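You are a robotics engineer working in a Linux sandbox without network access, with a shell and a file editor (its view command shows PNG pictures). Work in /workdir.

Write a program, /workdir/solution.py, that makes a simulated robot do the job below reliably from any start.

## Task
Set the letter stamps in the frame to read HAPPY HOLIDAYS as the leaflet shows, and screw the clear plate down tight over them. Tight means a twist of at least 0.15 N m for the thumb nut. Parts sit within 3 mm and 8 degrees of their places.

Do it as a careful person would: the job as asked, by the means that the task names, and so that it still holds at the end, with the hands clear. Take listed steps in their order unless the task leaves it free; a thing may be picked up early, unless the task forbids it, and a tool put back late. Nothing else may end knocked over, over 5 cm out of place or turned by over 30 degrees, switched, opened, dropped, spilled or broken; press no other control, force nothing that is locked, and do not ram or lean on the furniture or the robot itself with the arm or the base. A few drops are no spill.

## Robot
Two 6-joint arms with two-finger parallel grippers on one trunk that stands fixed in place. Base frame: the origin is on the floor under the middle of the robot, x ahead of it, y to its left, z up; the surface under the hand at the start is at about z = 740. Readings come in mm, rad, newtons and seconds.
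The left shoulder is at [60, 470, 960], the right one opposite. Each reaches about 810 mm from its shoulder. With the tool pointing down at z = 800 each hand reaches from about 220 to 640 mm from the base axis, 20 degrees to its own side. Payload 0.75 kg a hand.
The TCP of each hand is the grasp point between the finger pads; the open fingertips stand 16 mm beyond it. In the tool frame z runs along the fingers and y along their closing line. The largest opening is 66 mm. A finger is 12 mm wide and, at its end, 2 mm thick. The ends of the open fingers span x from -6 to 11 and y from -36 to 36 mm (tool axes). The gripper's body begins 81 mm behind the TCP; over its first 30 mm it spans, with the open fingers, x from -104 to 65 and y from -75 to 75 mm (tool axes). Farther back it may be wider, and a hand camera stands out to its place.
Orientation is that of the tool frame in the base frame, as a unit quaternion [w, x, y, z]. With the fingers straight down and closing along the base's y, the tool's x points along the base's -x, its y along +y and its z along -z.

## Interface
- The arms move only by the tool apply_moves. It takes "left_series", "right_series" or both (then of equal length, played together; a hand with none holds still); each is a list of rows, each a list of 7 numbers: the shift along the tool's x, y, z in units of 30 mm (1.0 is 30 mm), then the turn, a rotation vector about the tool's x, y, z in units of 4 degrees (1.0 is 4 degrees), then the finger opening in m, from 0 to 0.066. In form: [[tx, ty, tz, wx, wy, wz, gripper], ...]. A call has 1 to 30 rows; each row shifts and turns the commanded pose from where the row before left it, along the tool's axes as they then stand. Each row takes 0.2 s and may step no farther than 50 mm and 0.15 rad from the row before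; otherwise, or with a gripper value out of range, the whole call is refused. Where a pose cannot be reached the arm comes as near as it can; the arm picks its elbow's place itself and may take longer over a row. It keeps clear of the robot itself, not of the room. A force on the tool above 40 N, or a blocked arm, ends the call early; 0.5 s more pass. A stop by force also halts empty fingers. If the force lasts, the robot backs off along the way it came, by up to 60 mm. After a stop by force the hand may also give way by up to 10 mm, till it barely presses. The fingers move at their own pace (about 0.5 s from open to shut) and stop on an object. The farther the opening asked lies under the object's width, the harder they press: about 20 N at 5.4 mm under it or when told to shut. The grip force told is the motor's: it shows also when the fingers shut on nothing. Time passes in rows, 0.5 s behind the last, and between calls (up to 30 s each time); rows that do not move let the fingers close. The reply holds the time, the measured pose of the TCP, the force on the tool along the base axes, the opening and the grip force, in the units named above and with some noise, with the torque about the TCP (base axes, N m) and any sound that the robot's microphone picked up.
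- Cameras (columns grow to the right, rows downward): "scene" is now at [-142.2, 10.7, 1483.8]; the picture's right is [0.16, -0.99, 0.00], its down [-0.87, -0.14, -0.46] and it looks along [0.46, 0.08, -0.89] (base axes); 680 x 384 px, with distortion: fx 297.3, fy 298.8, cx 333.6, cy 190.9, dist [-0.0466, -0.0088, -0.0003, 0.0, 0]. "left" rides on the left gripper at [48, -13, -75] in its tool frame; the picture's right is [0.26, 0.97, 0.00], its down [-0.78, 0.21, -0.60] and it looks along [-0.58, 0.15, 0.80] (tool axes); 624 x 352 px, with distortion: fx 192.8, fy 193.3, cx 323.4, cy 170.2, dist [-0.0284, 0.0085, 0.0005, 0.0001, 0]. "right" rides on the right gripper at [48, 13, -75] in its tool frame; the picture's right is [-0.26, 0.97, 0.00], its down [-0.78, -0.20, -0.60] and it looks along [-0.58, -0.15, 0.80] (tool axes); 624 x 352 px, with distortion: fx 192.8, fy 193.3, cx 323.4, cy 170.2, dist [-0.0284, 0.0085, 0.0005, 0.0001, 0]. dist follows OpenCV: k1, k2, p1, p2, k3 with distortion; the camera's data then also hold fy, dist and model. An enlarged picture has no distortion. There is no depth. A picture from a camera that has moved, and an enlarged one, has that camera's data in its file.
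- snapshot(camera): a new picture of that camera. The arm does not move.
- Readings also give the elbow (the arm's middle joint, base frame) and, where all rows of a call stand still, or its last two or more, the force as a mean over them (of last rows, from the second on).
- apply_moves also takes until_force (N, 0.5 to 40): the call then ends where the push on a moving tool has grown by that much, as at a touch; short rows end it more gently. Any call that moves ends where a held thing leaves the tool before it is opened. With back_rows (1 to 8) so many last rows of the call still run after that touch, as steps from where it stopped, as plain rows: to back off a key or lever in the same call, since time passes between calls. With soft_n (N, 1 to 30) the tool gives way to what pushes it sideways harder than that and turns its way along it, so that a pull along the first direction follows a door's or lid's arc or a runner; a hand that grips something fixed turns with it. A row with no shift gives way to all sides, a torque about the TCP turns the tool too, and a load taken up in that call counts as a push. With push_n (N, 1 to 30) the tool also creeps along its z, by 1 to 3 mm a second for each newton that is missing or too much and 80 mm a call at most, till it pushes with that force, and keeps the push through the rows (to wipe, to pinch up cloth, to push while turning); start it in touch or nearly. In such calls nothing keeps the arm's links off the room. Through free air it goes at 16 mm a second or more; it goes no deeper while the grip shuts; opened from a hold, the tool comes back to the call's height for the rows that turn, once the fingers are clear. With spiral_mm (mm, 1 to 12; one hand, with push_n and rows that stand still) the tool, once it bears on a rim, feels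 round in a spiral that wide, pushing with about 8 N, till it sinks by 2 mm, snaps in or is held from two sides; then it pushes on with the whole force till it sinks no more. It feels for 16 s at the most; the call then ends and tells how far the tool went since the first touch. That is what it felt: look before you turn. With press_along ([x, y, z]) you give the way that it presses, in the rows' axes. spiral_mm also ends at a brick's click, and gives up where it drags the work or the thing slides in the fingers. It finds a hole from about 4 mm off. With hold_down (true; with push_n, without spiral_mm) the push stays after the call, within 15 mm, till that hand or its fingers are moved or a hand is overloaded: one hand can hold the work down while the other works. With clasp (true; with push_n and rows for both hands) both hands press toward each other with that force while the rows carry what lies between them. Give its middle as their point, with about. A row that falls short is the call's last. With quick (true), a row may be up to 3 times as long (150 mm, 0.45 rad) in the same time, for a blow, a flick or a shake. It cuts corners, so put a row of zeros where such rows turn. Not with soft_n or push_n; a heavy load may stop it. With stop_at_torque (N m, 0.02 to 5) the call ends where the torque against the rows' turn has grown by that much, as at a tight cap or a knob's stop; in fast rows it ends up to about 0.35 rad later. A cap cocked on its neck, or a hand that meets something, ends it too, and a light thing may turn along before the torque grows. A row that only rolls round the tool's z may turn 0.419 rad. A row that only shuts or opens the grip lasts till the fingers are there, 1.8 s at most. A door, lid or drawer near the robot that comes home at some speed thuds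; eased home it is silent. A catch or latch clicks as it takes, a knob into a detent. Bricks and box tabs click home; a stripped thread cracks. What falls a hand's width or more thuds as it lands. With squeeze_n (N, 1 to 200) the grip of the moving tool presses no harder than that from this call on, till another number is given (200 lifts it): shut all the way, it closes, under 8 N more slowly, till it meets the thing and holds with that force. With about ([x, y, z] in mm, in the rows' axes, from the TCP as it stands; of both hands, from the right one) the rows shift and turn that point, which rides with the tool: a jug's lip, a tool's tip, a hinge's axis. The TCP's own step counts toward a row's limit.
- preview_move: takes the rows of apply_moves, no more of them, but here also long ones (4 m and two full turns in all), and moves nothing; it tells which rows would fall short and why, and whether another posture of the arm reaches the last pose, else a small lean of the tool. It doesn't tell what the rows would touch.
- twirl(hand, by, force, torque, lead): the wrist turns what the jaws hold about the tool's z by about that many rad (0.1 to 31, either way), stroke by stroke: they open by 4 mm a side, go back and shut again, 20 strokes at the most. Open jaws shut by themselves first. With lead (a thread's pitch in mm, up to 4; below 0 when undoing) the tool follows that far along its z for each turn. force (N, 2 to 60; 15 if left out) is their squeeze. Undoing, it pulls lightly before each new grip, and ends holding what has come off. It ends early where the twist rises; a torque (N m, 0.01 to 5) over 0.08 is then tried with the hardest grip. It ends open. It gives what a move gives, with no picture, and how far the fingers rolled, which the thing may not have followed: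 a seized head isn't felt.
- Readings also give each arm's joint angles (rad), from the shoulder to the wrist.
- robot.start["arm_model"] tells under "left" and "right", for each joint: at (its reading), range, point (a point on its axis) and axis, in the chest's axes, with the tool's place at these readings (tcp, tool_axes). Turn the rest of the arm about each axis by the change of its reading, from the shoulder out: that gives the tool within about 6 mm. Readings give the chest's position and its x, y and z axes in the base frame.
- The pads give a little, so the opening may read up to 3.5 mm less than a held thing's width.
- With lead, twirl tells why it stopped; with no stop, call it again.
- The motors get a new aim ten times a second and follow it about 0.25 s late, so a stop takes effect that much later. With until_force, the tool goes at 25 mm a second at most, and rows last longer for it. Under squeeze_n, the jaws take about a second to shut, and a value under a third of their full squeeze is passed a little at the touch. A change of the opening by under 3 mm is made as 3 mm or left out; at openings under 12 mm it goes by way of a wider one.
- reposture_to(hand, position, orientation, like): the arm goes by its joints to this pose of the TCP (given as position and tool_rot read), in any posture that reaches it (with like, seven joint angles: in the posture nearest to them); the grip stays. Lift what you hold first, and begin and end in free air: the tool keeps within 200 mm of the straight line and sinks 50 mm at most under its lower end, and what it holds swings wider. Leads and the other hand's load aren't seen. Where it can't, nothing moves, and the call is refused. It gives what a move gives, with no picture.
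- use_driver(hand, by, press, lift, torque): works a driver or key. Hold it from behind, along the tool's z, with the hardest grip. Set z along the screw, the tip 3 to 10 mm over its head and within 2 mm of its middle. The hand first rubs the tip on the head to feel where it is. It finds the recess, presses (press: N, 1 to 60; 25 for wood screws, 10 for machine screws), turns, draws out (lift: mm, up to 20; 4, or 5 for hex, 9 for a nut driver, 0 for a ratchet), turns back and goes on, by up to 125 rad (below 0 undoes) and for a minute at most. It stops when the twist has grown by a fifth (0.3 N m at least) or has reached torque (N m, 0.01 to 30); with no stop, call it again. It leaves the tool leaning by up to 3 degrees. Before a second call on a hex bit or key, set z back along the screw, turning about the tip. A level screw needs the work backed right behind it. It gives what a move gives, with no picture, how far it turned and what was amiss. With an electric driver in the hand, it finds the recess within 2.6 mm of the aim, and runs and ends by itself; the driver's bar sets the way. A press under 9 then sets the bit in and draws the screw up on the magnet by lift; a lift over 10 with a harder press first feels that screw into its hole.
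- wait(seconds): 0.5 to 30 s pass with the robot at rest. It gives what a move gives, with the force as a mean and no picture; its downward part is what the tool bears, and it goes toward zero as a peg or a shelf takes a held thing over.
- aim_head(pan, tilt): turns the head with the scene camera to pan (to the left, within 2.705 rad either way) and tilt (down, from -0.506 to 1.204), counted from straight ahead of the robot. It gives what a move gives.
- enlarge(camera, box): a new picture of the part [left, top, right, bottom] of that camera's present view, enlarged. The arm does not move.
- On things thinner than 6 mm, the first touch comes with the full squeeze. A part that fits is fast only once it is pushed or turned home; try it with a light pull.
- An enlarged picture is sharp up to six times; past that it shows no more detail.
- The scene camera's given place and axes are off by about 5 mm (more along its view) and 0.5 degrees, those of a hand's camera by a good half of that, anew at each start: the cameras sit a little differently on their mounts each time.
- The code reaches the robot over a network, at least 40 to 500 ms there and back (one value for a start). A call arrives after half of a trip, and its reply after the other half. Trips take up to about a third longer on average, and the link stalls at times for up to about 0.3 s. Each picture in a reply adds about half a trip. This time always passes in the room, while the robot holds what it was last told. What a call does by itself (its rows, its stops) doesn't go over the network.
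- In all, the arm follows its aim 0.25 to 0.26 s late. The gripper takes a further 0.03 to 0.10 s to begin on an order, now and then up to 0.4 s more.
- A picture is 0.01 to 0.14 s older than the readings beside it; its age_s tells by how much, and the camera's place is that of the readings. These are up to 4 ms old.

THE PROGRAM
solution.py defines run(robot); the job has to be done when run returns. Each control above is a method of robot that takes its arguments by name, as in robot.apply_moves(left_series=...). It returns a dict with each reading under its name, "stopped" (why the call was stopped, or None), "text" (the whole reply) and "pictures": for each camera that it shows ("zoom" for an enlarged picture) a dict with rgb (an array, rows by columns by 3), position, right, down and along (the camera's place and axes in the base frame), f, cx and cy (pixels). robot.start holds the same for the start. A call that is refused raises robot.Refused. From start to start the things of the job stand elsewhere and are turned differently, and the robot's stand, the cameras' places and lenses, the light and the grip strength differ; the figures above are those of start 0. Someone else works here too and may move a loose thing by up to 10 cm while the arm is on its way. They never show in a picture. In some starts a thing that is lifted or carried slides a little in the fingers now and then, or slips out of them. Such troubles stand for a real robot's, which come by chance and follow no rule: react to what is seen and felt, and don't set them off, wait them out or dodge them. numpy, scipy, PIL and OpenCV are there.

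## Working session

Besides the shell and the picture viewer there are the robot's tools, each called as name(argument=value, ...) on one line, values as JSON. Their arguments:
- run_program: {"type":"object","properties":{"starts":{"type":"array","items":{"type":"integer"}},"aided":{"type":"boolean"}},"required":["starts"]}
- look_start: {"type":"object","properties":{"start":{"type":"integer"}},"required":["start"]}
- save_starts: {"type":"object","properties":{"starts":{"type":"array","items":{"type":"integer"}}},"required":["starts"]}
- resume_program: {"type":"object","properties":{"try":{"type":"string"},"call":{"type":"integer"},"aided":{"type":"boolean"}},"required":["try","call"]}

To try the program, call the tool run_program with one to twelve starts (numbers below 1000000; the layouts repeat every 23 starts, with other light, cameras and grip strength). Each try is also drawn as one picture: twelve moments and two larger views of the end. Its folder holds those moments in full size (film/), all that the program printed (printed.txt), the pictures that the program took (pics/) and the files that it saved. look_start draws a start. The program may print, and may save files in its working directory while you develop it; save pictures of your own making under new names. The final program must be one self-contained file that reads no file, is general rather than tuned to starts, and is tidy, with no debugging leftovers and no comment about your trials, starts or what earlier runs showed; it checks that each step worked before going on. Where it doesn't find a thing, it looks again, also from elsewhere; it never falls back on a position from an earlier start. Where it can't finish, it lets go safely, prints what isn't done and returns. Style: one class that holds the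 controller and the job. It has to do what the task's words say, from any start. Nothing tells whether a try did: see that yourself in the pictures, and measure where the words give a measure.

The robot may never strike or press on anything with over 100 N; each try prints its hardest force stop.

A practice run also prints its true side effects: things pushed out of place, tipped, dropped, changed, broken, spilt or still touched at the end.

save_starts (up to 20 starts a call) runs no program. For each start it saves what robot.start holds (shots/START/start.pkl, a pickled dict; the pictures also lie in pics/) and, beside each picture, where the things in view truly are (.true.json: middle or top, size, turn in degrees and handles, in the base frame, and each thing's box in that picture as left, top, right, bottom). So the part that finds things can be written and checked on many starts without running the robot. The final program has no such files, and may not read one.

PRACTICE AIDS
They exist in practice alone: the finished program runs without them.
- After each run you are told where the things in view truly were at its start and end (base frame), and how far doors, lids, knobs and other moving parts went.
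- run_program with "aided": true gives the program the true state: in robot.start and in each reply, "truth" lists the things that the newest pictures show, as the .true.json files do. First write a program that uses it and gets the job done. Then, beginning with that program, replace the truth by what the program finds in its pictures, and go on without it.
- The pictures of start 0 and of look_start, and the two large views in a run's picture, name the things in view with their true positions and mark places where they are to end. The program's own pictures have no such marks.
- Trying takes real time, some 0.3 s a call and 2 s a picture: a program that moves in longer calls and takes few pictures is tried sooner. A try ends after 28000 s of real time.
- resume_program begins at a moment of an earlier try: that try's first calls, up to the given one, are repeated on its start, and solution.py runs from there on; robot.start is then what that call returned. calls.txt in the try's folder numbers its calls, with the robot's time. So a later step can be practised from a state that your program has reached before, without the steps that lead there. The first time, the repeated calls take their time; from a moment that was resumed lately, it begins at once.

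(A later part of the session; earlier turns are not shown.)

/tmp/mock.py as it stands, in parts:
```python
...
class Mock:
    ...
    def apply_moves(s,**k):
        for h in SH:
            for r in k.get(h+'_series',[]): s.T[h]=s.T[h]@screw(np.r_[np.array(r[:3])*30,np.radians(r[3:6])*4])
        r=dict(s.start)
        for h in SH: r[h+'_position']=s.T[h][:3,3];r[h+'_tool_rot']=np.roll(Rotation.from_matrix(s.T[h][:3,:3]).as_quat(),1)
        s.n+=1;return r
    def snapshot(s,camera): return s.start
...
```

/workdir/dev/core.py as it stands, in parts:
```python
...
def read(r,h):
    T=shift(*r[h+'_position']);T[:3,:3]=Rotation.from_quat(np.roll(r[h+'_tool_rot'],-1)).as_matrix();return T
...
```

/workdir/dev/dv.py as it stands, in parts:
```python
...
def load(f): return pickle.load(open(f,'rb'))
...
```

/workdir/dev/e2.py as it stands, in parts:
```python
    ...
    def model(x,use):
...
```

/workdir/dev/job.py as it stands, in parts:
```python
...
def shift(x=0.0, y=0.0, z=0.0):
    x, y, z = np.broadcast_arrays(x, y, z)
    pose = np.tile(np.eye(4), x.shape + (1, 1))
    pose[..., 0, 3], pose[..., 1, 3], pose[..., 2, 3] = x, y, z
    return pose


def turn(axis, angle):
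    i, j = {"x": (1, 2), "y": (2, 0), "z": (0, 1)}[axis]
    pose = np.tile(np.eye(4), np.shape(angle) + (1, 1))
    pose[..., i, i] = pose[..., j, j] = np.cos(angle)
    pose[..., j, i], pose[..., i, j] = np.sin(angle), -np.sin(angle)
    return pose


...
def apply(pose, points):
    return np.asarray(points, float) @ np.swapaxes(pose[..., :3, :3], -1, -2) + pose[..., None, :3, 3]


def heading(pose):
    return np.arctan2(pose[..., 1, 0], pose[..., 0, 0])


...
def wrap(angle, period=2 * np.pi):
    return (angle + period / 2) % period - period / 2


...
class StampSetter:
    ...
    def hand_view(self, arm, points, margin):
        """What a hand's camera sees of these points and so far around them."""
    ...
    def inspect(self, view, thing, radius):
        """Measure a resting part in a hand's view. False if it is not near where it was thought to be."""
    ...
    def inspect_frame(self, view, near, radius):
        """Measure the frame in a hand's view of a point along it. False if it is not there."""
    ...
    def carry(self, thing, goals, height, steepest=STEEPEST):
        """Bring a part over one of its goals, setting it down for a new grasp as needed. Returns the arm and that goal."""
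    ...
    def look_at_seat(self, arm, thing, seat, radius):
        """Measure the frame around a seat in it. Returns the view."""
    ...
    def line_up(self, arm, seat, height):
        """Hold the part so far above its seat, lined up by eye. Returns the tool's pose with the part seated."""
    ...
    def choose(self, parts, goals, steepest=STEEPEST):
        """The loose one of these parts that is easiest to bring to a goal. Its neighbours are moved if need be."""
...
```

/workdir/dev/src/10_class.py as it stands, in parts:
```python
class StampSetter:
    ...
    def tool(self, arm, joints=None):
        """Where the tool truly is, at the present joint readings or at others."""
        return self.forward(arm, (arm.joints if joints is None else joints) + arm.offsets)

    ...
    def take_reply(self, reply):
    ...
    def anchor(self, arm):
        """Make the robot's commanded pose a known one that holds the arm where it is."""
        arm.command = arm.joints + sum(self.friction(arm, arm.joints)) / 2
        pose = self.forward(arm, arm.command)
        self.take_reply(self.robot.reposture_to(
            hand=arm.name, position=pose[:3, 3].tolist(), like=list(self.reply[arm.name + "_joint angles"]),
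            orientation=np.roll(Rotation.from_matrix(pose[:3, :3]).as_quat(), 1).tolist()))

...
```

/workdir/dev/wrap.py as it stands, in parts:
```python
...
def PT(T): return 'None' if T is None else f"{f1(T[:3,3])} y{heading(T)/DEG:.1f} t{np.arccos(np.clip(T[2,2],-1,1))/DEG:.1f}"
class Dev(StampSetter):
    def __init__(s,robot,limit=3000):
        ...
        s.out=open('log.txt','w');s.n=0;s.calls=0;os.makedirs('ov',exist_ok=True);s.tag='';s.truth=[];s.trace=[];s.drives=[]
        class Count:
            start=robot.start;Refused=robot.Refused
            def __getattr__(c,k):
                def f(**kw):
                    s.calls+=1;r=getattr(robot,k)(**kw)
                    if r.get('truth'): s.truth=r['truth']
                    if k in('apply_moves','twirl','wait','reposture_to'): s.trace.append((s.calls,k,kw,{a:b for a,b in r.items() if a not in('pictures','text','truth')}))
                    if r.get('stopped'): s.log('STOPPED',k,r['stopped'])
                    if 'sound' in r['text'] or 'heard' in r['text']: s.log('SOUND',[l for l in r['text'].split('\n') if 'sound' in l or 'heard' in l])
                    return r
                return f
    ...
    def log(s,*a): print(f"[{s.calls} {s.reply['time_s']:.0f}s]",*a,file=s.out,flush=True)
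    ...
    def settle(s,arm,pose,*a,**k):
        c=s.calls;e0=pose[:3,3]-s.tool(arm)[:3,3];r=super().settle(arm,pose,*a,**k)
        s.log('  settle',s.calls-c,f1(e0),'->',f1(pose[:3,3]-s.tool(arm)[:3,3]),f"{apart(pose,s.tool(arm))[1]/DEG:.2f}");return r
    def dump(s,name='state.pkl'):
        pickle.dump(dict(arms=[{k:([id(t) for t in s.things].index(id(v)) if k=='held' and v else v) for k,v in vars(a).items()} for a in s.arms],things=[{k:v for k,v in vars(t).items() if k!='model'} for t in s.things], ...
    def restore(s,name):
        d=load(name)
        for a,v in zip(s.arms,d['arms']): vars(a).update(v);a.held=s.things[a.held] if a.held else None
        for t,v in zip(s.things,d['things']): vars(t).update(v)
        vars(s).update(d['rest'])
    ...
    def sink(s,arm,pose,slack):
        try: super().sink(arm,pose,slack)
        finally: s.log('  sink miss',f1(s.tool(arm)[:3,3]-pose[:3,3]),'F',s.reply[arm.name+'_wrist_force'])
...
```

```bash
cd /workdir && cat dev/f5.py; cat dev/ovs.py; ls runs; tail -40 runs/016_start2/log.txt | cut -c1-220; cat runs/016_start2/printed.txt | head -30; ls runs/016_start2 | head -50
```

```text
from dv import *
np.set_printoptions(precision=2,suppress=True,linewidth=220,formatter={'float':lambda x:'%6.2f'%x})
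S=bare()
def loads(q):
    hand=np.cos(q[1]+q[2])*np.cos(q[4])-np.sin(q[1]+q[2])*np.sin(q[4])*np.cos(q[3]);fore=np.cos(q[1]+q[2]);up=np.cos(q[1])
    return np.array([0,(306*up+300*fore+90*hand)/500-1,fore+.3*hand-.9,np.cos(q[1]+q[2])*np.sin(q[3])*np.sin(q[4]),hand,0])
for run,name in [(r,a) for r in sys.argv[1:] for a in('left',)]:
    tr,dr=load(f'/workdir/runs/{run}/trace.pkl');st=load(f'/workdir/runs/{run}/state.pkl');arm=Bag(**st['arms'][name=='right'])
    D=[d for d in dr if d['arm']==name and len(d['c'])>2 and d['free'] and S.forward(arm,d['q'])[2,3]<900]
    for d in D:
        T=S.forward(arm,d['q']);P=S.forward(arm,d['q']+1e-5*np.eye(6));d['J']=np.c_[((P-T)@[0,0,25,1])[:,:3],to_vector(P@inv(T))[:,3:]].T/1e-5;d['g']=loads(d['q'])
    def pred(x,d):
        x=x*1e-3;mid=x[:6]+x[12:18]*d['g'];half=x[6:12]+x[18:24]*d['g'];k=np.clip(x[24:30]*10,0,.9)
        q=d['q0']+k*(d['c0']-mid-d['q0'])*.5
        for c in d['c'][-6:]: q=np.clip(q,c-mid-half,c-mid+half);q=q+k*(c-mid-q)*.4
        return q+k*(c-mid-q)
    x0=np.r_[0,-24,-6,0,0,0, 2.7,20,7,4,4,3.5, 0,-20,-5,0,0,0, 0,18,5,0,0,0, np.ones(6)*5.];sd=np.r_[1,5,5,2,2,1,1,4,3,2,2,1,.1,8,8,4,4,.1,.1,8,5,.1,.1,.1,np.ones(6)*10]
    W=np.array([.7,.7,1.2,.004,.004,.004])
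    res=lambda x:np.array([d['J']@(d['q']-pred(x,d)) for d in D])
    x=least_squares(lambda x:np.r_[(res(x)/W).ravel(),(x-x0)/sd],x0,loss='soft_l1',x_scale=sd,max_nfev=25).x
    print(run,name,len(D));print(x.reshape(5,6))
    R=res(x)*[1,1,1,1e3,1e3,1e3];n=np.array([len(d['c']) for d in D]);mad=lambda r:1.48*np.median(abs(r),0)
    print('long',mad(R[n>3]),'short',mad(R[n==3]),'prior',mad((res(x0)*[1,1,1,1e3,1e3,1e3])[n>3]))
from dv import *
run=sys.argv[1];ims=[]
for n in sys.argv[3:]:
    im=cv2.imread(f'/workdir/runs/{run}/ov/{n}.jpg');k=624/im.shape[1];im=cv2.resize(im,None,fx=k,fy=k,interpolation=cv2.INTER_AREA);cv2.putText(im,n,(4,16),0,.55,(0,255,255),2);ims.append(im)
grid(ims,int(sys.argv[2]))
002_start1
003_start0
004_start0
005_start0
005_start1
005_start10
005_start11
005_start2
005_start3
005_start4
005_start5
005_start6
005_start7
005_start8
005_start9
006_start9
007_start9
008_start9
009_start7
010_start4
010_start7
010_start9
011_start4
011_start7
011_start9
012_start4
013_start9
014_start9
015_start0
016_start0
016_start2
017_start2
018_start2
[484 827s]   sink miss [-0.4, -0.2, 4.2] F [-4.0, 7.6, 2.4]
[485 829s]   sink miss [-0.9, 0.1, 2.3] F [-3.6, 9.1, -0.4]
[486 830s]   gap 28 27.8 0.0
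[488 832s]   m143 frame 0.86 [344.3, 55.8, 757.1] y-96.6 t0.0 d [-1.6, 0.0, -0.4] 1.6 TRUE [338.0, 62.0, 764.0] -96.0
[488 832s]   m144 stamp S 0.90 [316.2, -15.2, 764.6] y-95.9 t0.9 d [1.4, -0.7, -0.4] 1.0 v [0.0, -11.3, -1.6, -11.2] TRUE [311.0, -10.0, 757.0] -95.0
[488 832s] ===== plate
[488 832s]  plan clear plate right lean -10 depth 3.5 w16  [0.35, -0.47, 0.85, 0.18, 1.12, 1.85] 0.0s
[488 832s]  plan clear plate right lean -10 depth 3.5 w16  [0.35, -0.47, 0.85, 0.18, 1.12, 1.85] 0.0s
[492 849s]   m145 clear plate 0.86 [579.4, -249.8, 777.2] y89.0 t0.5 d [-1.3, -0.0, -0.0] 0.6 TRUE [580.0, -240.0, 774.0] -90.0
[492 849s]  plan clear plate right lean -10 depth 3.5 w16  [0.35, -0.48, 0.87, 0.18, 1.1, 1.85] 0.0s
[494 852s]   settle 1 [0.7, 1.4, 1.2] -> [0.5, 0.8, 0.7] 0.17
[501 862s]   settle 6 [0.7, 0.2, 0.4] -> [0.6, 0.7, 2.5] 0.20
[502 863s]   gap 0.0 16.4 29.0
[504 865s]   m146 clear plate 0.79 [577.6, -250.9, 807.3] y89.1 t0.3 d [-0.9, -0.7, 0.2] 0.4 TRUE [578.0, -241.0, 804.0] -90.0
[504 865s]   grip True [3.8, -0.3, 10.5] moved [-0.7, -0.9, -0.3] [0.3, -0.2, 0.0]
[504 865s]  plan clear plate right lean -10 True [344.4, 55.8, 789.1] y83.4 t0.0 [1.07, -0.44, 0.77, 0.08, 1.06, 2.71] 0.0s
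[506 870s]   m147 clear plate 0.57 [346.4, 54.0, 818.1] y82.9 t0.6 d [0.2, -0.2, 0.8] 0.6 TRUE [341.0, 60.0, 814.0] -96.0
[506 870s]   grip True [3.8, -0.1, 9.6] moved [-0.1, 0.2, -0.9] [-0.4, 0.4, 0.2]
[506 870s]   m148 frame 0.84 [343.5, 57.6, 758.2] y-96.6 t0.0 d [-0.9, 1.8, 0.7] 0.0 TRUE [338.0, 62.0, 764.0] -96.0
[509 874s]   settle 2 [1.0, 1.1, 0.6] -> [-0.1, 0.2, 0.1] 0.07
[510 874s]   m149 clear plate 0.65 [343.9, 57.8, 808.9] y83.4 t0.3 d [-0.2, 0.2, -0.8] 0.5 TRUE [339.0, 63.0, 805.0] -96.0
[510 874s]   grip True [3.8, -0.3, 10.4] moved [0.0, -0.2, 0.8] [0.4, -0.3, -0.1]
[510 874s]   m150 frame 0.86 [343.4, 57.3, 757.8] y-96.7 t0.0 d [-0.0, -0.3, 0.3] 1.5 TRUE [338.0, 62.0, 764.0] -96.0
[516 882s]   settle 6 [-0.6, -0.5, 0.9] -> [-0.5, 2.2, 2.1] 0.48
[517 884s] !!! TROUBLE it does not go down
[517 884s]   sink miss [1.1, -0.2, 6.0] F [-1.3, -3.3, 3.7]
[518 886s]  plan clear plate right lean -10 True [343.4, 57.3, 789.8] y83.3 t0.0 [1.07, -0.44, 0.76, 0.08, 1.07, 2.71] 0.0s
[520 888s]   m151 clear plate 0.66 [343.4, 56.4, 820.0] y83.3 t0.2 d [-0.0, 0.0, -0.0] 0.1 TRUE [338.0, 62.0, 816.0] -96.0
[520 888s]   grip True [3.8, -0.3, 10.5] moved [0.0, -0.0, 0.0] [-0.1, 0.0, 0.0]
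[520 888s]   m152 frame 0.86 [343.8, 57.2, 757.8] y-96.6 t0.0 d [0.4, -0.1, 0.3] 0.1 TRUE [338.0, 62.0, 764.0] -96.0
[523 892s]   settle 2 [-1.2, 1.5, 1.2] -> [-0.0, -0.3, 0.6] 0.12
[524 892s]   m153 clear plate 0.57 [344.2, 58.0, 807.4] y83.0 t2.8 d [-0.4, 0.3, -1.7] 2.7 TRUE [339.0, 63.0, 805.0] -96.0
[524 892s]   grip True [3.8, -0.7, 12.2] moved [-0.0, -0.5, 1.7] [-2.4, -1.3, -0.2]
[524 892s]   m154 frame 0.84 [343.6, 57.4, 757.9] y-96.6 t0.0 d [-0.2, 0.1, 0.4] 1.5 TRUE [338.0, 62.0, 764.0] -96.0
[530 901s]   settle 6 [-0.1, -1.0, 2.3] -> [0.2, -0.2, 0.6] 0.30
[531 903s]   sink miss [-1.2, -1.1, -0.7] F [-2.4, -4.7, -1.2]
[532 904s]   sink miss [-0.1, -0.2, 1.6] F [3.1, 5.7, 0.5]
[533 906s]   gap 27 27.2 0.0
[535 908s]   m155 frame 0.88 [343.6, 57.1, 757.8] y-96.6 t0.1 d [0.0, -0.3, 0.3] 1.5 TRUE [338.0, 62.0, 764.0] -96.0
[535 908s]   m156 clear plate 0.76 [343.8, 57.4, 790.3] y83.2 t0.5 d [0.3, 0.2, 0.3] 0.5 TRUE [338.0, 63.0, 786.0] -96.0
O: it does not go down
O: it does not go down
L: it is not to be seen in the fingers
S: it does not go down
plate: it does not go down
calls.txt
film
film.png
log.txt
ov
pics
printed.txt
solution.py
state.pkl
state0.pkl
state119.pkl
state143.pkl
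state166.pkl
state195.pkl
state222.pkl
state261.pkl
state316.pkl
state343.pkl
state365.pkl
state391.pkl
state415.pkl
state444.pkl
state488.pkl
state61.pkl
state99.pkl
trace.pkl
```

```bash
cd /workdir && cat > solution.py <<'EOF'
import sys; sys.path.insert(0,'/workdir/dev')
from wrap import *
def run(robot):
    S=Dev(robot,1500);S.restore('/workdir/runs/016_start2/state.pkl')
    f=S.frame.pose
    x=[x for x in STUDS if (f@shift(x))[1,3]<50][0]
    def nut():
        starts=shift(x,0,39.7)@turn('z',np.arange(12)*np.pi/6)
        n=S.choose(S.nuts,S.frame.pose@starts,6*DEG)
        arm,goal=S.carry(n,S.frame.pose@starts,25,6*DEG)
        seated=S.line_up(arm,inv(S.frame.pose)@goal,4)
        S.dump('lined.pkl');S.log('LINED')
        S.sink(arm,shift(z=-3)@seated,9)
        S.look_at_seat(arm,n,inv(S.frame.pose)@goal,3)
        S.dump('sunk.pkl');S.log('SUNK',PT(inv(S.frame.pose)@n.pose))
        arm.held=None
        for k in range(3):
            r=S.robot.twirl(hand=arm.name,by=12.5,force=10,torque=0.3,lead=1.0)
            S.take_reply(r);S.log(r['text']);S.log('tool',PT(inv(S.frame.pose)@S.tool(arm)),arm.joints)
            v=S.hand_view(arm,apply(n.pose,n.model.corners),20)
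            S.inspect(v,n,6);S.log('NUT',PT(inv(S.frame.pose)@n.pose))
            S.robot.snapshot(camera='scene')
    try: nut()
    except RuntimeError as e: print('gave up',e)
    S.dump()
EOF
```

```text
(no output)
```

resume_program(try="016_start2", call=535, aided=true)

```text
start 2: the program crashed; ended at 908 s after 0 calls; force stops 0; side effects: none; picture: runs/019_start2/film.png
truly, at the start (base frame, mm): stamp frame middle [511.0, 9.0, 764.0], turned -135.0 degrees; red letter stamp middle [527.0, 151.0, 755.0], turned 10.0 degrees; red letter stamp middle [600.0, 304.0, 764.0], turned -90.0 degrees; blue letter stamp middle [600.0, 256.0, 764.0], turned -90.0 degrees; green letter stamp middle [676.0, 232.0, 755.0], turned -46.0 degrees; green letter stamp middle [391.0, 246.0, 755.0], turned -71.0 degrees; yellow letter stamp middle [550.0, 304.0, 764.0], turned -90.0 degrees; purple letter stamp middle [550.0, 256.0, 764.0], turned -90.0 degrees; orange letter stamp middle [658.0, 108.0, 755.0], turned -20.0 degrees; pink letter stamp middle [611.0, 150.0, 755.0], turned -73.0 degrees; pink letter stamp middle [500.0, 304.0, 764.0], turned -90.0 degrees; teal letter stamp middle [500.0, 256.0, 764.0], turned -90.0 degrees; brown letter stamp middle [462.0, 437.0, 755.0], turned -149.0 degrees; brown letter stamp middle [686.0, -255.0, 755.0], turned -153.0 degrees; clear keeper plate middle [580.0, -240.0, 774.0], turned -90.0 degrees; thumb nut middle [424.0, -336.0, 747.0], turned 172.0 degrees
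truly, at the end (base frame, mm): stamp frame middle [338.0, 62.0, 764.0], turned -96.0 degrees; red letter stamp middle [360.0, 80.0, 757.0], turned -95.0 degrees; red letter stamp middle [315.0, 32.0, 757.0], turned -95.0 degrees; blue letter stamp middle [317.0, 53.0, 757.0], turned -96.0 degrees; green letter stamp middle [326.0, 137.0, 757.0], turned -96.0 degrees; green letter stamp middle [362.0, 102.0, 757.0], turned -96.0 degrees; yellow letter stamp middle [319.0, 74.0, 757.0], turned 85.0 degrees; purple letter stamp middle [321.0, 95.0, 757.0], turned -95.0 degrees; orange letter stamp middle [324.0, 116.0, 757.0], turned 85.0 degrees; pink letter stamp middle [356.0, 39.0, 757.0], turned -96.0 degrees; pink letter stamp middle [358.0, 59.0, 757.0], turned -95.0 degrees; teal letter stamp middle [311.0, -10.0, 757.0], turned -95.0 degrees; brown letter stamp middle [354.0, 18.0, 757.0], turned -95.0 degrees; brown letter stamp middle [313.0, 11.0, 757.0], turned -97.0 degrees; clear keeper plate middle [338.0, 63.0, 786.0], turned -96.0 degrees; thumb nut middle [670.0, -183.0, 747.0], turned -141.0 degrees
Traceback (most recent call last):
  File "solution.py", line 4, in run
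    S=Dev(robot,1500);S.restore('/workdir/runs/016_start2/state.pkl')
  File "/workdir/dev/wrap.py", line 21, in __init__
    super().__init__(Count())
    ~~~~~~~~~~~~~~~~^^^^^^^^^
  File "/workdir/dev/job.py", line 166, in __init__
    self.arms = [self.make_arm("left", 1), self.make_arm("right", -1)]
                 ~~~~~~~~~~~~~^^^^^^^^^^^
  File "/workdir/dev/job.py", line 189, in make_arm
    arm.mount = arm.told_mount = inv(self.reading(arm)) @ self.camera_pose(start["pictures"][name])
                                                                           ~~~~~~~~~~~~~~~~~^^^^^^
KeyError: 'left'
```

```bash
cd /workdir; head -20 runs/018_start2/solution.py; ls shots shots/2
```

```text
import sys; sys.path.insert(0,'/workdir/dev')
from wrap import *
def run(robot):
    S=Dev(robot,900)
    for a in S.arms: S.anchor(a)
    a=S.arms[0];S.park(S.arms[1])
    S.swing(a,shift(330,150,900)@turn('z',.3)@turn('y',np.pi))
    S.send(a,[a.command]*10)
    S.log(S.reply['text'])
    E=np.eye(6)
    for j,pre,st in((5,20,1.5),(0,8,.5),(3,20,1.5),(4,20,1.5)):
        S.send(a,[a.command+E[j]*pre*1e-3]*3);q0=a.joints.copy();J0=np.array(S.reply['left_joint angles']);out=[]
        for k in range(26):
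            S.send(a,[a.command+E[j]*st*1e-3]);out.append(np.delete(np.array(S.reply['left_joint angles'])-J0,2)*[-1,1,1,-1,1,-1]*1e3)
        S.log('joint',j,'step',st)
        for r in np.array(out).T: S.log(' '.join('%3.0f'%v for v in r))
    pickle.dump((S.trace,S.drives),open('trace.pkl','wb'));S.dump()
shots:
0
1
10
11
2
3
4
5
6
7
8
9

shots/2:
pics
start.pkl
```

```bash
cd /workdir && python3 - <<'EOF'
s=open('dev/wrap.py').read()
s=s.replace("""        class Count:
            start=robot.start;""","""        st=dict(robot.start)
        if 'left' not in st.get('pictures',{}) or st.get('time_s',0)>0:
            n=int(os.getcwd().split('start')[-1].split('_')[0]);o=load(f'/workdir/shots/{n}/start.pkl');st={**o,**st,'pictures':o['pictures'],'arm_model':o['arm_model']}
        class Count:
            start=st;""")
open('dev/wrap.py','w').write(s)
EOF
```

```text
(no output)
```

resume_program(try="016_start2", call=535, aided=true)

```text
start 2: the program ran to its end; ended at 1139 s after 40 calls; force stops 0; side effects: st nut0 is still touched; picture: runs/020_start2/film.png
truly, at the start (base frame, mm): stamp frame middle [511.0, 9.0, 764.0], turned -135.0 degrees; red letter stamp middle [527.0, 151.0, 755.0], turned 10.0 degrees; red letter stamp middle [600.0, 304.0, 764.0], turned -90.0 degrees; blue letter stamp middle [600.0, 256.0, 764.0], turned -90.0 degrees; green letter stamp middle [676.0, 232.0, 755.0], turned -46.0 degrees; green letter stamp middle [391.0, 246.0, 755.0], turned -71.0 degrees; yellow letter stamp middle [550.0, 304.0, 764.0], turned -90.0 degrees; purple letter stamp middle [550.0, 256.0, 764.0], turned -90.0 degrees; orange letter stamp middle [658.0, 108.0, 755.0], turned -20.0 degrees; pink letter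 stamp middle [611.0, 150.0, 755.0], turned -73.0 degrees; pink letter stamp middle [500.0, 304.0, 764.0], turned -90.0 degrees; teal letter stamp middle [500.0, 256.0, 764.0], turned -90.0 degrees; brown letter stamp middle [462.0, 437.0, 755.0], turned -149.0 degrees; brown letter stamp middle [686.0, -255.0, 755.0], turned -153.0 degrees; clear keeper plate middle [580.0, -240.0, 774.0], turned -90.0 degrees; thumb nut middle [424.0, -336.0, 747.0], turned 172.0 degrees
truly, at the end (base frame, mm): stamp frame middle [336.0, 61.0, 764.0], turned -97.0 degrees; red letter stamp middle [312.0, 32.0, 757.0], turned -96.0 degrees; blue letter stamp middle [315.0, 53.0, 757.0], turned -97.0 degrees; green letter stamp middle [325.0, 136.0, 757.0], turned -97.0 degrees; yellow letter stamp middle [317.0, 73.0, 757.0], turned 83.0 degrees; purple letter stamp middle [320.0, 94.0, 757.0], turned -96.0 degrees; orange letter stamp middle [322.0, 115.0, 757.0], turned 84.0 degrees; pink letter stamp middle [353.0, 37.0, 757.0], turned -97.0 degrees; teal letter stamp middle [307.0, -10.0, 757.0], turned -97.0 degrees; brown letter stamp middle [351.0, 16.0, 757.0], turned -97.0 degrees; brown letter stamp middle [310.0, 11.0, 757.0], turned -98.0 degrees; clear keeper plate middle [336.0, 62.0, 786.0], turned -97.0 degrees; thumb nut middle [324.0, -39.0, 788.0], turned 121.0 degrees; thumb nut middle [670.0, -183.0, 747.0], turned -141.0 degrees; keeper board middle [550.0, -240.0, 752.0], turned -90.0 degrees; letter case middle [547.0, 282.0, 752.0], turned -90.0 degrees
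```

```bash
cd /workdir; cut -c1-420 runs/020_start2/log.txt; cat runs/020_start2/printed.txt
```

```text
[0 908s]  plan thumb nut right lean 30 depth 0.5 w25  [0.53, -0.27, 0.62, -0.37, 0.77, 0.75] 0.2s
[0 908s]  plan thumb nut right lean -0 depth 3.5 w25  [0.36, -0.87, 1.76, 0.0, 0.67, 1.95] 0.0s
[0 908s]  plan thumb nut right lean -0 depth 3.5 w25  [0.36, -0.87, 1.76, 0.0, 0.67, 1.95] 0.1s
[2 912s]   m1 thumb nut 0.76 [421.3, -343.2, 747.7] y20.8 t0.4 d [-0.7, -0.6, -1.5] 7.9 TRUE [424.0, -336.0, 747.0] 172.0
[2 912s]  plan thumb nut right lean 0 depth 3.5 w25  [0.36, -0.87, 1.77, -0.01, 0.65, 1.82] 0.0s
[8 921s]   settle 5 [-2.5, -1.4, -0.5] -> [-0.5, -0.5, -0.7] 0.28
[9 923s]   settle 0 [-0.2, 0.2, 0.4] -> [-0.2, 0.2, 0.4] 0.28
[10 924s]   gap 0.0 24.2 29.0
[12 926s]   m2 thumb nut 0.80 [425.1, -342.3, 782.5] y21.0 t0.6 d [0.3, -0.1, 0.8] 0.5 TRUE [427.0, -335.0, 782.0] 172.0
[12 926s]   grip True [0.0, -0.2, 12.0] moved [-0.1, 0.3, -0.8] [0.4, -0.3, -0.0]
[12 926s]  plan thumb nut right lean -0 True [332.1, -42.3, 797.4] y-156.6 t0.1 [1.02, -0.66, 1.13, 0.0, 1.08, -0.71] 0.1s
[15 938s]   m3 thumb nut 0.71 [333.1, -42.9, 823.3] y-157.0 t0.5 d [0.1, 0.4, -0.7] 0.5 TRUE [330.0, -38.0, 823.0] -6.0
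[15 938s]   grip True [-0.3, -0.4, 12.7] moved [-0.4, -0.2, 0.7] [0.1, -0.4, 0.2]
[15 938s]   m4 frame 0.90 [343.1, 56.5, 757.7] y-96.5 t0.1 d [-0.6, -0.6, 0.2] 0.1 TRUE [338.0, 62.0, 764.0] -96.0
[22 948s]   settle 6 [0.3, 1.6, 1.6] -> [-0.2, 0.1, 0.6] 0.18
[23 948s]   m5 thumb nut 0.68 [332.2, -43.3, 800.6] y-156.2 t0.7 d [-0.0, -0.2, 0.3] 0.7 TRUE [328.0, -39.0, 800.0] -6.0
[23 948s]   grip True [-0.1, -0.3, 12.4] moved [0.2, 0.1, -0.3] [0.0, 0.6, -0.3]
[23 948s]   m6 frame 0.90 [343.1, 56.4, 757.6] y-96.5 t0.1 d [-2.6, 0.2, 0.1] 1.6 TRUE [338.0, 62.0, 764.0] -96.0
[29 956s]   settle 6 [-0.4, 0.0, 0.5] -> [0.5, 0.7, 0.3] 0.15
[29 956s] LINED
[30 958s]   sink miss [-0.5, -0.6, 0.5] F [-0.2, -0.8, -1.6]
[31 958s]   m7 thumb nut 0.73 [331.6, -44.1, 794.4] y-157.1 t0.7 d [0.1, -0.1, 0.3] 1.1 TRUE [328.0, -39.0, 794.0] -6.0
[31 958s]   grip True [0.1, -0.4, 12.1] moved [0.1, -0.1, -0.3] [0.7, 0.4, 0.7]
[31 958s]   m8 frame 0.89 [343.1, 56.4, 757.5] y-96.5 t0.1 d [-2.6, 0.3, -0.0] 1.5 TRUE [338.0, 62.0, 764.0] -96.0
[31 958s] SUNK [101.0, -0.1, 37.2] y-60.6 t0.7
[32 1018s] time_s: 1018.4
left_position: [136.5, 696.0, 1034.9]
left_tool_rot: [-0.033, -0.373, 0.927, 0.01]
left_wrist_force: [-0.3, 0.2, 0.6]
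left_mean force: [0.19, 0.12, 0.16]
left_wrist_torque: [-0.03, 0.02, 0.0]
left_finger_gap: 27.8
left_gripper_force: 0.1
left_joint angles: [-1.192, -0.375, 0.0, 2.035, -0.063, 1.513, -0.424]
left_elbow: [39.9, 418.9, 1261.0]
right_position: [323.0, -33.6, 806.0]
right_tool_rot: [-0.008, 0.76, 0.65, 0.006]
right_wrist_force: [-3.0, -4.1, -0.5]
right_mean force: [-2.9, -4.26, -0.5]
right_wrist_torque: [0.02, -0.08, 0.01]
right_finger_gap: 38.4
right_gripper_force: 0.2
right_joint angles: [1.023, 0.717, 0.0, 1.346, 0.014, 1.065, 2.742]
right_elbow: [186.1, -262.9, 1147.0]
chest position: [-0.0, -0.1, 960.0]
chest axes: [[1.0, 0.0, 0.0], [0.0, 1.0, 0.0], [0.0, 0.0, 1.0]]
head pan, tilt: [-0.002, 0.901]
fingers rolled: 9.617
strokes: 8
[32 1018s] tool [100.4, -2.9, 48.2] y176.9 t179.4 [ 1.02 -0.66  1.15  0.01  1.06  2.74]
[33 1018s]   m9 thumb nut 0.70 [328.8, -43.4, 790.1] y-162.4 t0.1 d [-2.8, 0.7, -4.3] 5.4 TRUE [326.0, -38.0, 789.0] 168.0
[33 1018s] NUT [100.7, -2.9, 32.8] y-65.9 t0.2
[35 1018s] STOPPED twirl the arm has no room for the strokes
[35 1067s] time_s: 1067.0
left_position: [136.5, 696.0, 1034.9]
left_tool_rot: [-0.033, -0.373, 0.927, 0.01]
left_wrist_force: [-0.2, 0.7, 0.1]
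left_wrist_torque: [0.02, -0.03, 0.02]
left_finger_gap: 27.8
left_gripper_force: 0.1
left_joint angles: [-1.192, -0.375, 0.0, 2.035, -0.063, 1.513, -0.424]
left_elbow: [39.9, 418.9, 1261.0]
right_position: [322.3, -35.9, 807.2]
right_tool_rot: [-0.006, 0.707, 0.708, -0.002]
right_wrist_force: [1.6, 1.4, 2.5]
right_wrist_torque: [-0.14, -0.04, 0.1]
right_finger_gap: 25.6
right_gripper_force: 7.6
right_joint angles: [1.023, 0.717, 0.0, 1.339, 0.016, 1.087, 2.585]
right_elbow: [186.1, -262.9, 1147.0]
chest position: [-0.0, -0.1, 960.0]
chest axes: [[1.0, 0.0, 0.0], [0.0, 1.0, 0.0], [0.0, 0.0, 1.0]]
head pan, tilt: [-0.002, 0.901]
fingers rolled: 1.414
strokes: 4
stopped: the arm has no room for the strokes
[35 1067s] tool [102.7, -3.3, 49.5] y-174.1 t178.7 [ 1.02 -0.66  1.14  0.01  1.09  2.59]
[36 1067s]   m10 thumb nut 0.74 [328.3, -43.3, 790.0] y-149.3 t0.3 d [-0.5, 0.1, -0.1] 13.1 TRUE [325.0, -38.0, 789.0] 92.0
[36 1067s] NUT [100.7, -3.5, 32.7] y-52.8 t0.4
[38 1067s] STOPPED twirl the grip shut on nothing
[38 1138s] time_s: 1138.5
left_position: [136.5, 696.0, 1034.9]
left_tool_rot: [-0.033, -0.373, 0.927, 0.01]
left_wrist_force: [0.2, -0.2, 0.1]
left_mean force: [-0.05, 0.04, -0.06]
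left_wrist_torque: [0.02, -0.01, -0.02]
left_finger_gap: 27.8
left_gripper_force: 0.0
left_joint angles: [-1.192, -0.375, 0.0, 2.035, -0.063, 1.513, -0.422]
left_elbow: [39.9, 418.9, 1261.0]
right_position: [323.8, -32.9, 811.7]
right_tool_rot: [-0.004, 0.509, 0.861, 0.005]
right_wrist_force: [2.6, 2.4, 2.4]
right_mean force: [2.55, 3.35, 2.95]
right_wrist_torque: [-0.11, 0.05, 0.03]
right_finger_gap: 0.0
right_gripper_force: 0.6
right_joint angles: [1.025, 0.716, 0.0, 1.326, 0.01, 1.091, 2.087]
right_elbow: [186.1, -262.9, 1147.0]
chest position: [-0.0, -0.1, 960.0]
chest axes: [[1.0, 0.0, 0.0], [0.0, 1.0, 0.0], [0.0, 0.0, 1.0]]
head pan, tilt: [-0.002, 0.901]
fingers rolled: 5.847
strokes: 7
stopped: the grip shut on nothing
[38 1138s] tool [99.6, -2.1, 53.9] y-145.3 t179.3 [ 1.02 -0.66  1.13  0.01  1.09  2.09]
[39 1138s]   m11 thumb nut 0.77 [327.0, -44.0, 788.9] y-150.1 t0.1 d [-1.3, -0.7, -1.1] 0.9 TRUE [324.0, -39.0, 788.0] 121.0
[39 1138s] NUT [101.5, -4.7, 31.6] y-53.6 t0.2
```

```bash
cd /workdir && sed -n '560,572p' runs/020_start2/calls.txt | cut -c1-150; cat > solution.py <<'EOF'
import sys; sys.path.insert(0,'/workdir/dev')
from wrap import *
def run(robot):
    S=Dev(robot,1500);S.restore('/workdir/runs/020_start2/sunk.pkl')
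    arm=S.arms[1];n=arm.held;arm.held=None;x=100
    def roll(angle,step,**o):
        count=int(abs(angle)/step)+1
        r=S.robot.apply_moves(**{arm.name+'_series':[[0,0,0,0,0,angle/count/(4*DEG),arm.gap/1000]]*count},**o)
        S.take_reply(r);arm.command=arm.command+[0,0,0,0,0,angle]
        S.log('roll',round(angle,2),'q',round(arm.joints[5],3),'lag',round(arm.command[5]-arm.joints[5],3),'T',r['right_wrist_torque'],'F',r['right_wrist_force'],r['right_finger_gap'],r['right_gripper_force'],PT(inv(S.frame.pose)@S.tool(arm)),r['stopped'])
        return r['stopped']
    def look():
        v=S.hand_view(arm,apply(n.pose,n.model.corners),35)
        S.inspect_frame(v,x,3);S.inspect(v,n,6);S.log('NUT',PT(inv(S.frame.pose)@n.pose))
    for k in range(12):
        st=roll(2.8-arm.joints[5],.4,stop_at_torque=.08,squeeze_n=8)
        arm.gap=35;roll(0,.4)
        if st: S.anchor(arm);look();break
        roll(-2.8-arm.joints[5],.4)
        look()
        h=(inv(S.frame.pose)@n.pose)[2,3]
        T=shift(*(S.frame.pose@[x,0,h+12.5,1])[:3])@turn('z',heading(S.tool(arm))-np.pi)@turn('y',np.pi)
        S.settle(arm,T,1.0,.1)
        arm.gap=0;roll(0,.4)
    S.dump('snug.pkl');S.log('SNUG')
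    arm.gap=35;roll(-1-arm.joints[5],.4);arm.gap=0;roll(0,.4,squeeze_n=200)
    for k in range(30):
        roll(.03,.4)
        if k%5==4: look()
    S.dump()
EOF
```

```text
560 951.1 s apply_moves
561 952.4 s apply_moves
562 953.7 s apply_moves
563 955.0 s apply_moves
564 956.3 s apply_moves
565 958.0 s apply_moves
566 958.1 s enlarge
567 1018.4 s twirl
568 1018.5 s enlarge
569 1018.9 s snapshot
570 1067.0 s twirl
571 1067.1 s enlarge
572 1067.5 s snapshot
```

resume_program(try="020_start2", call=566, aided=true)

```text
start 2: the program ran to its end; ended at 1235 s after 170 calls; force stops 0; side effects: none; picture: runs/021_start2/film.png
truly, at the start (base frame, mm): stamp frame middle [511.0, 9.0, 764.0], turned -135.0 degrees; red letter stamp middle [527.0, 151.0, 755.0], turned 10.0 degrees; red letter stamp middle [600.0, 304.0, 764.0], turned -90.0 degrees; blue letter stamp middle [600.0, 256.0, 764.0], turned -90.0 degrees; green letter stamp middle [676.0, 232.0, 755.0], turned -46.0 degrees; green letter stamp middle [391.0, 246.0, 755.0], turned -71.0 degrees; yellow letter stamp middle [550.0, 304.0, 764.0], turned -90.0 degrees; purple letter stamp middle [550.0, 256.0, 764.0], turned -90.0 degrees; orange letter stamp middle [658.0, 108.0, 755.0], turned -20.0 degrees; pink letter stamp middle [611.0, 150.0, 755.0], turned -73.0 degrees; pink letter stamp middle [500.0, 304.0, 764.0], turned -90.0 degrees; teal letter stamp middle [500.0, 256.0, 764.0], turned -90.0 degrees; brown letter stamp middle [462.0, 437.0, 755.0], turned -149.0 degrees; brown letter stamp middle [686.0, -255.0, 755.0], turned -153.0 degrees; clear keeper plate middle [580.0, -240.0, 774.0], turned -90.0 degrees; thumb nut middle [424.0, -336.0, 747.0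], turned 172.0 degrees
truly, at the end (base frame, mm): stamp frame middle [338.0, 62.0, 764.0], turned -96.0 degrees; red letter stamp middle [315.0, 32.0, 757.0], turned -95.0 degrees; blue letter stamp middle [317.0, 53.0, 757.0], turned -96.0 degrees; green letter stamp middle [326.0, 137.0, 757.0], turned -96.0 degrees; yellow letter stamp middle [319.0, 74.0, 757.0], turned 85.0 degrees; purple letter stamp middle [321.0, 95.0, 757.0], turned -95.0 degrees; orange letter stamp middle [324.0, 116.0, 757.0], turned 85.0 degrees; teal letter stamp middle [311.0, -10.0, 757.0], turned -95.0 degrees; brown letter stamp middle [313.0, 11.0, 757.0], turned -97.0 degrees; clear keeper plate middle [338.0, 63.0, 786.0], turned -96.0 degrees; thumb nut middle [389.0, -293.0, 747.0], turned 19.0 degrees; thumb nut middle [670.0, -183.0, 747.0], turned -141.0 degrees; keeper board middle [550.0, -240.0, 752.0], turned -90.0 degrees; stamp leaflet middle [803.0, -11.0, 873.0], turned -91.0 degrees
```

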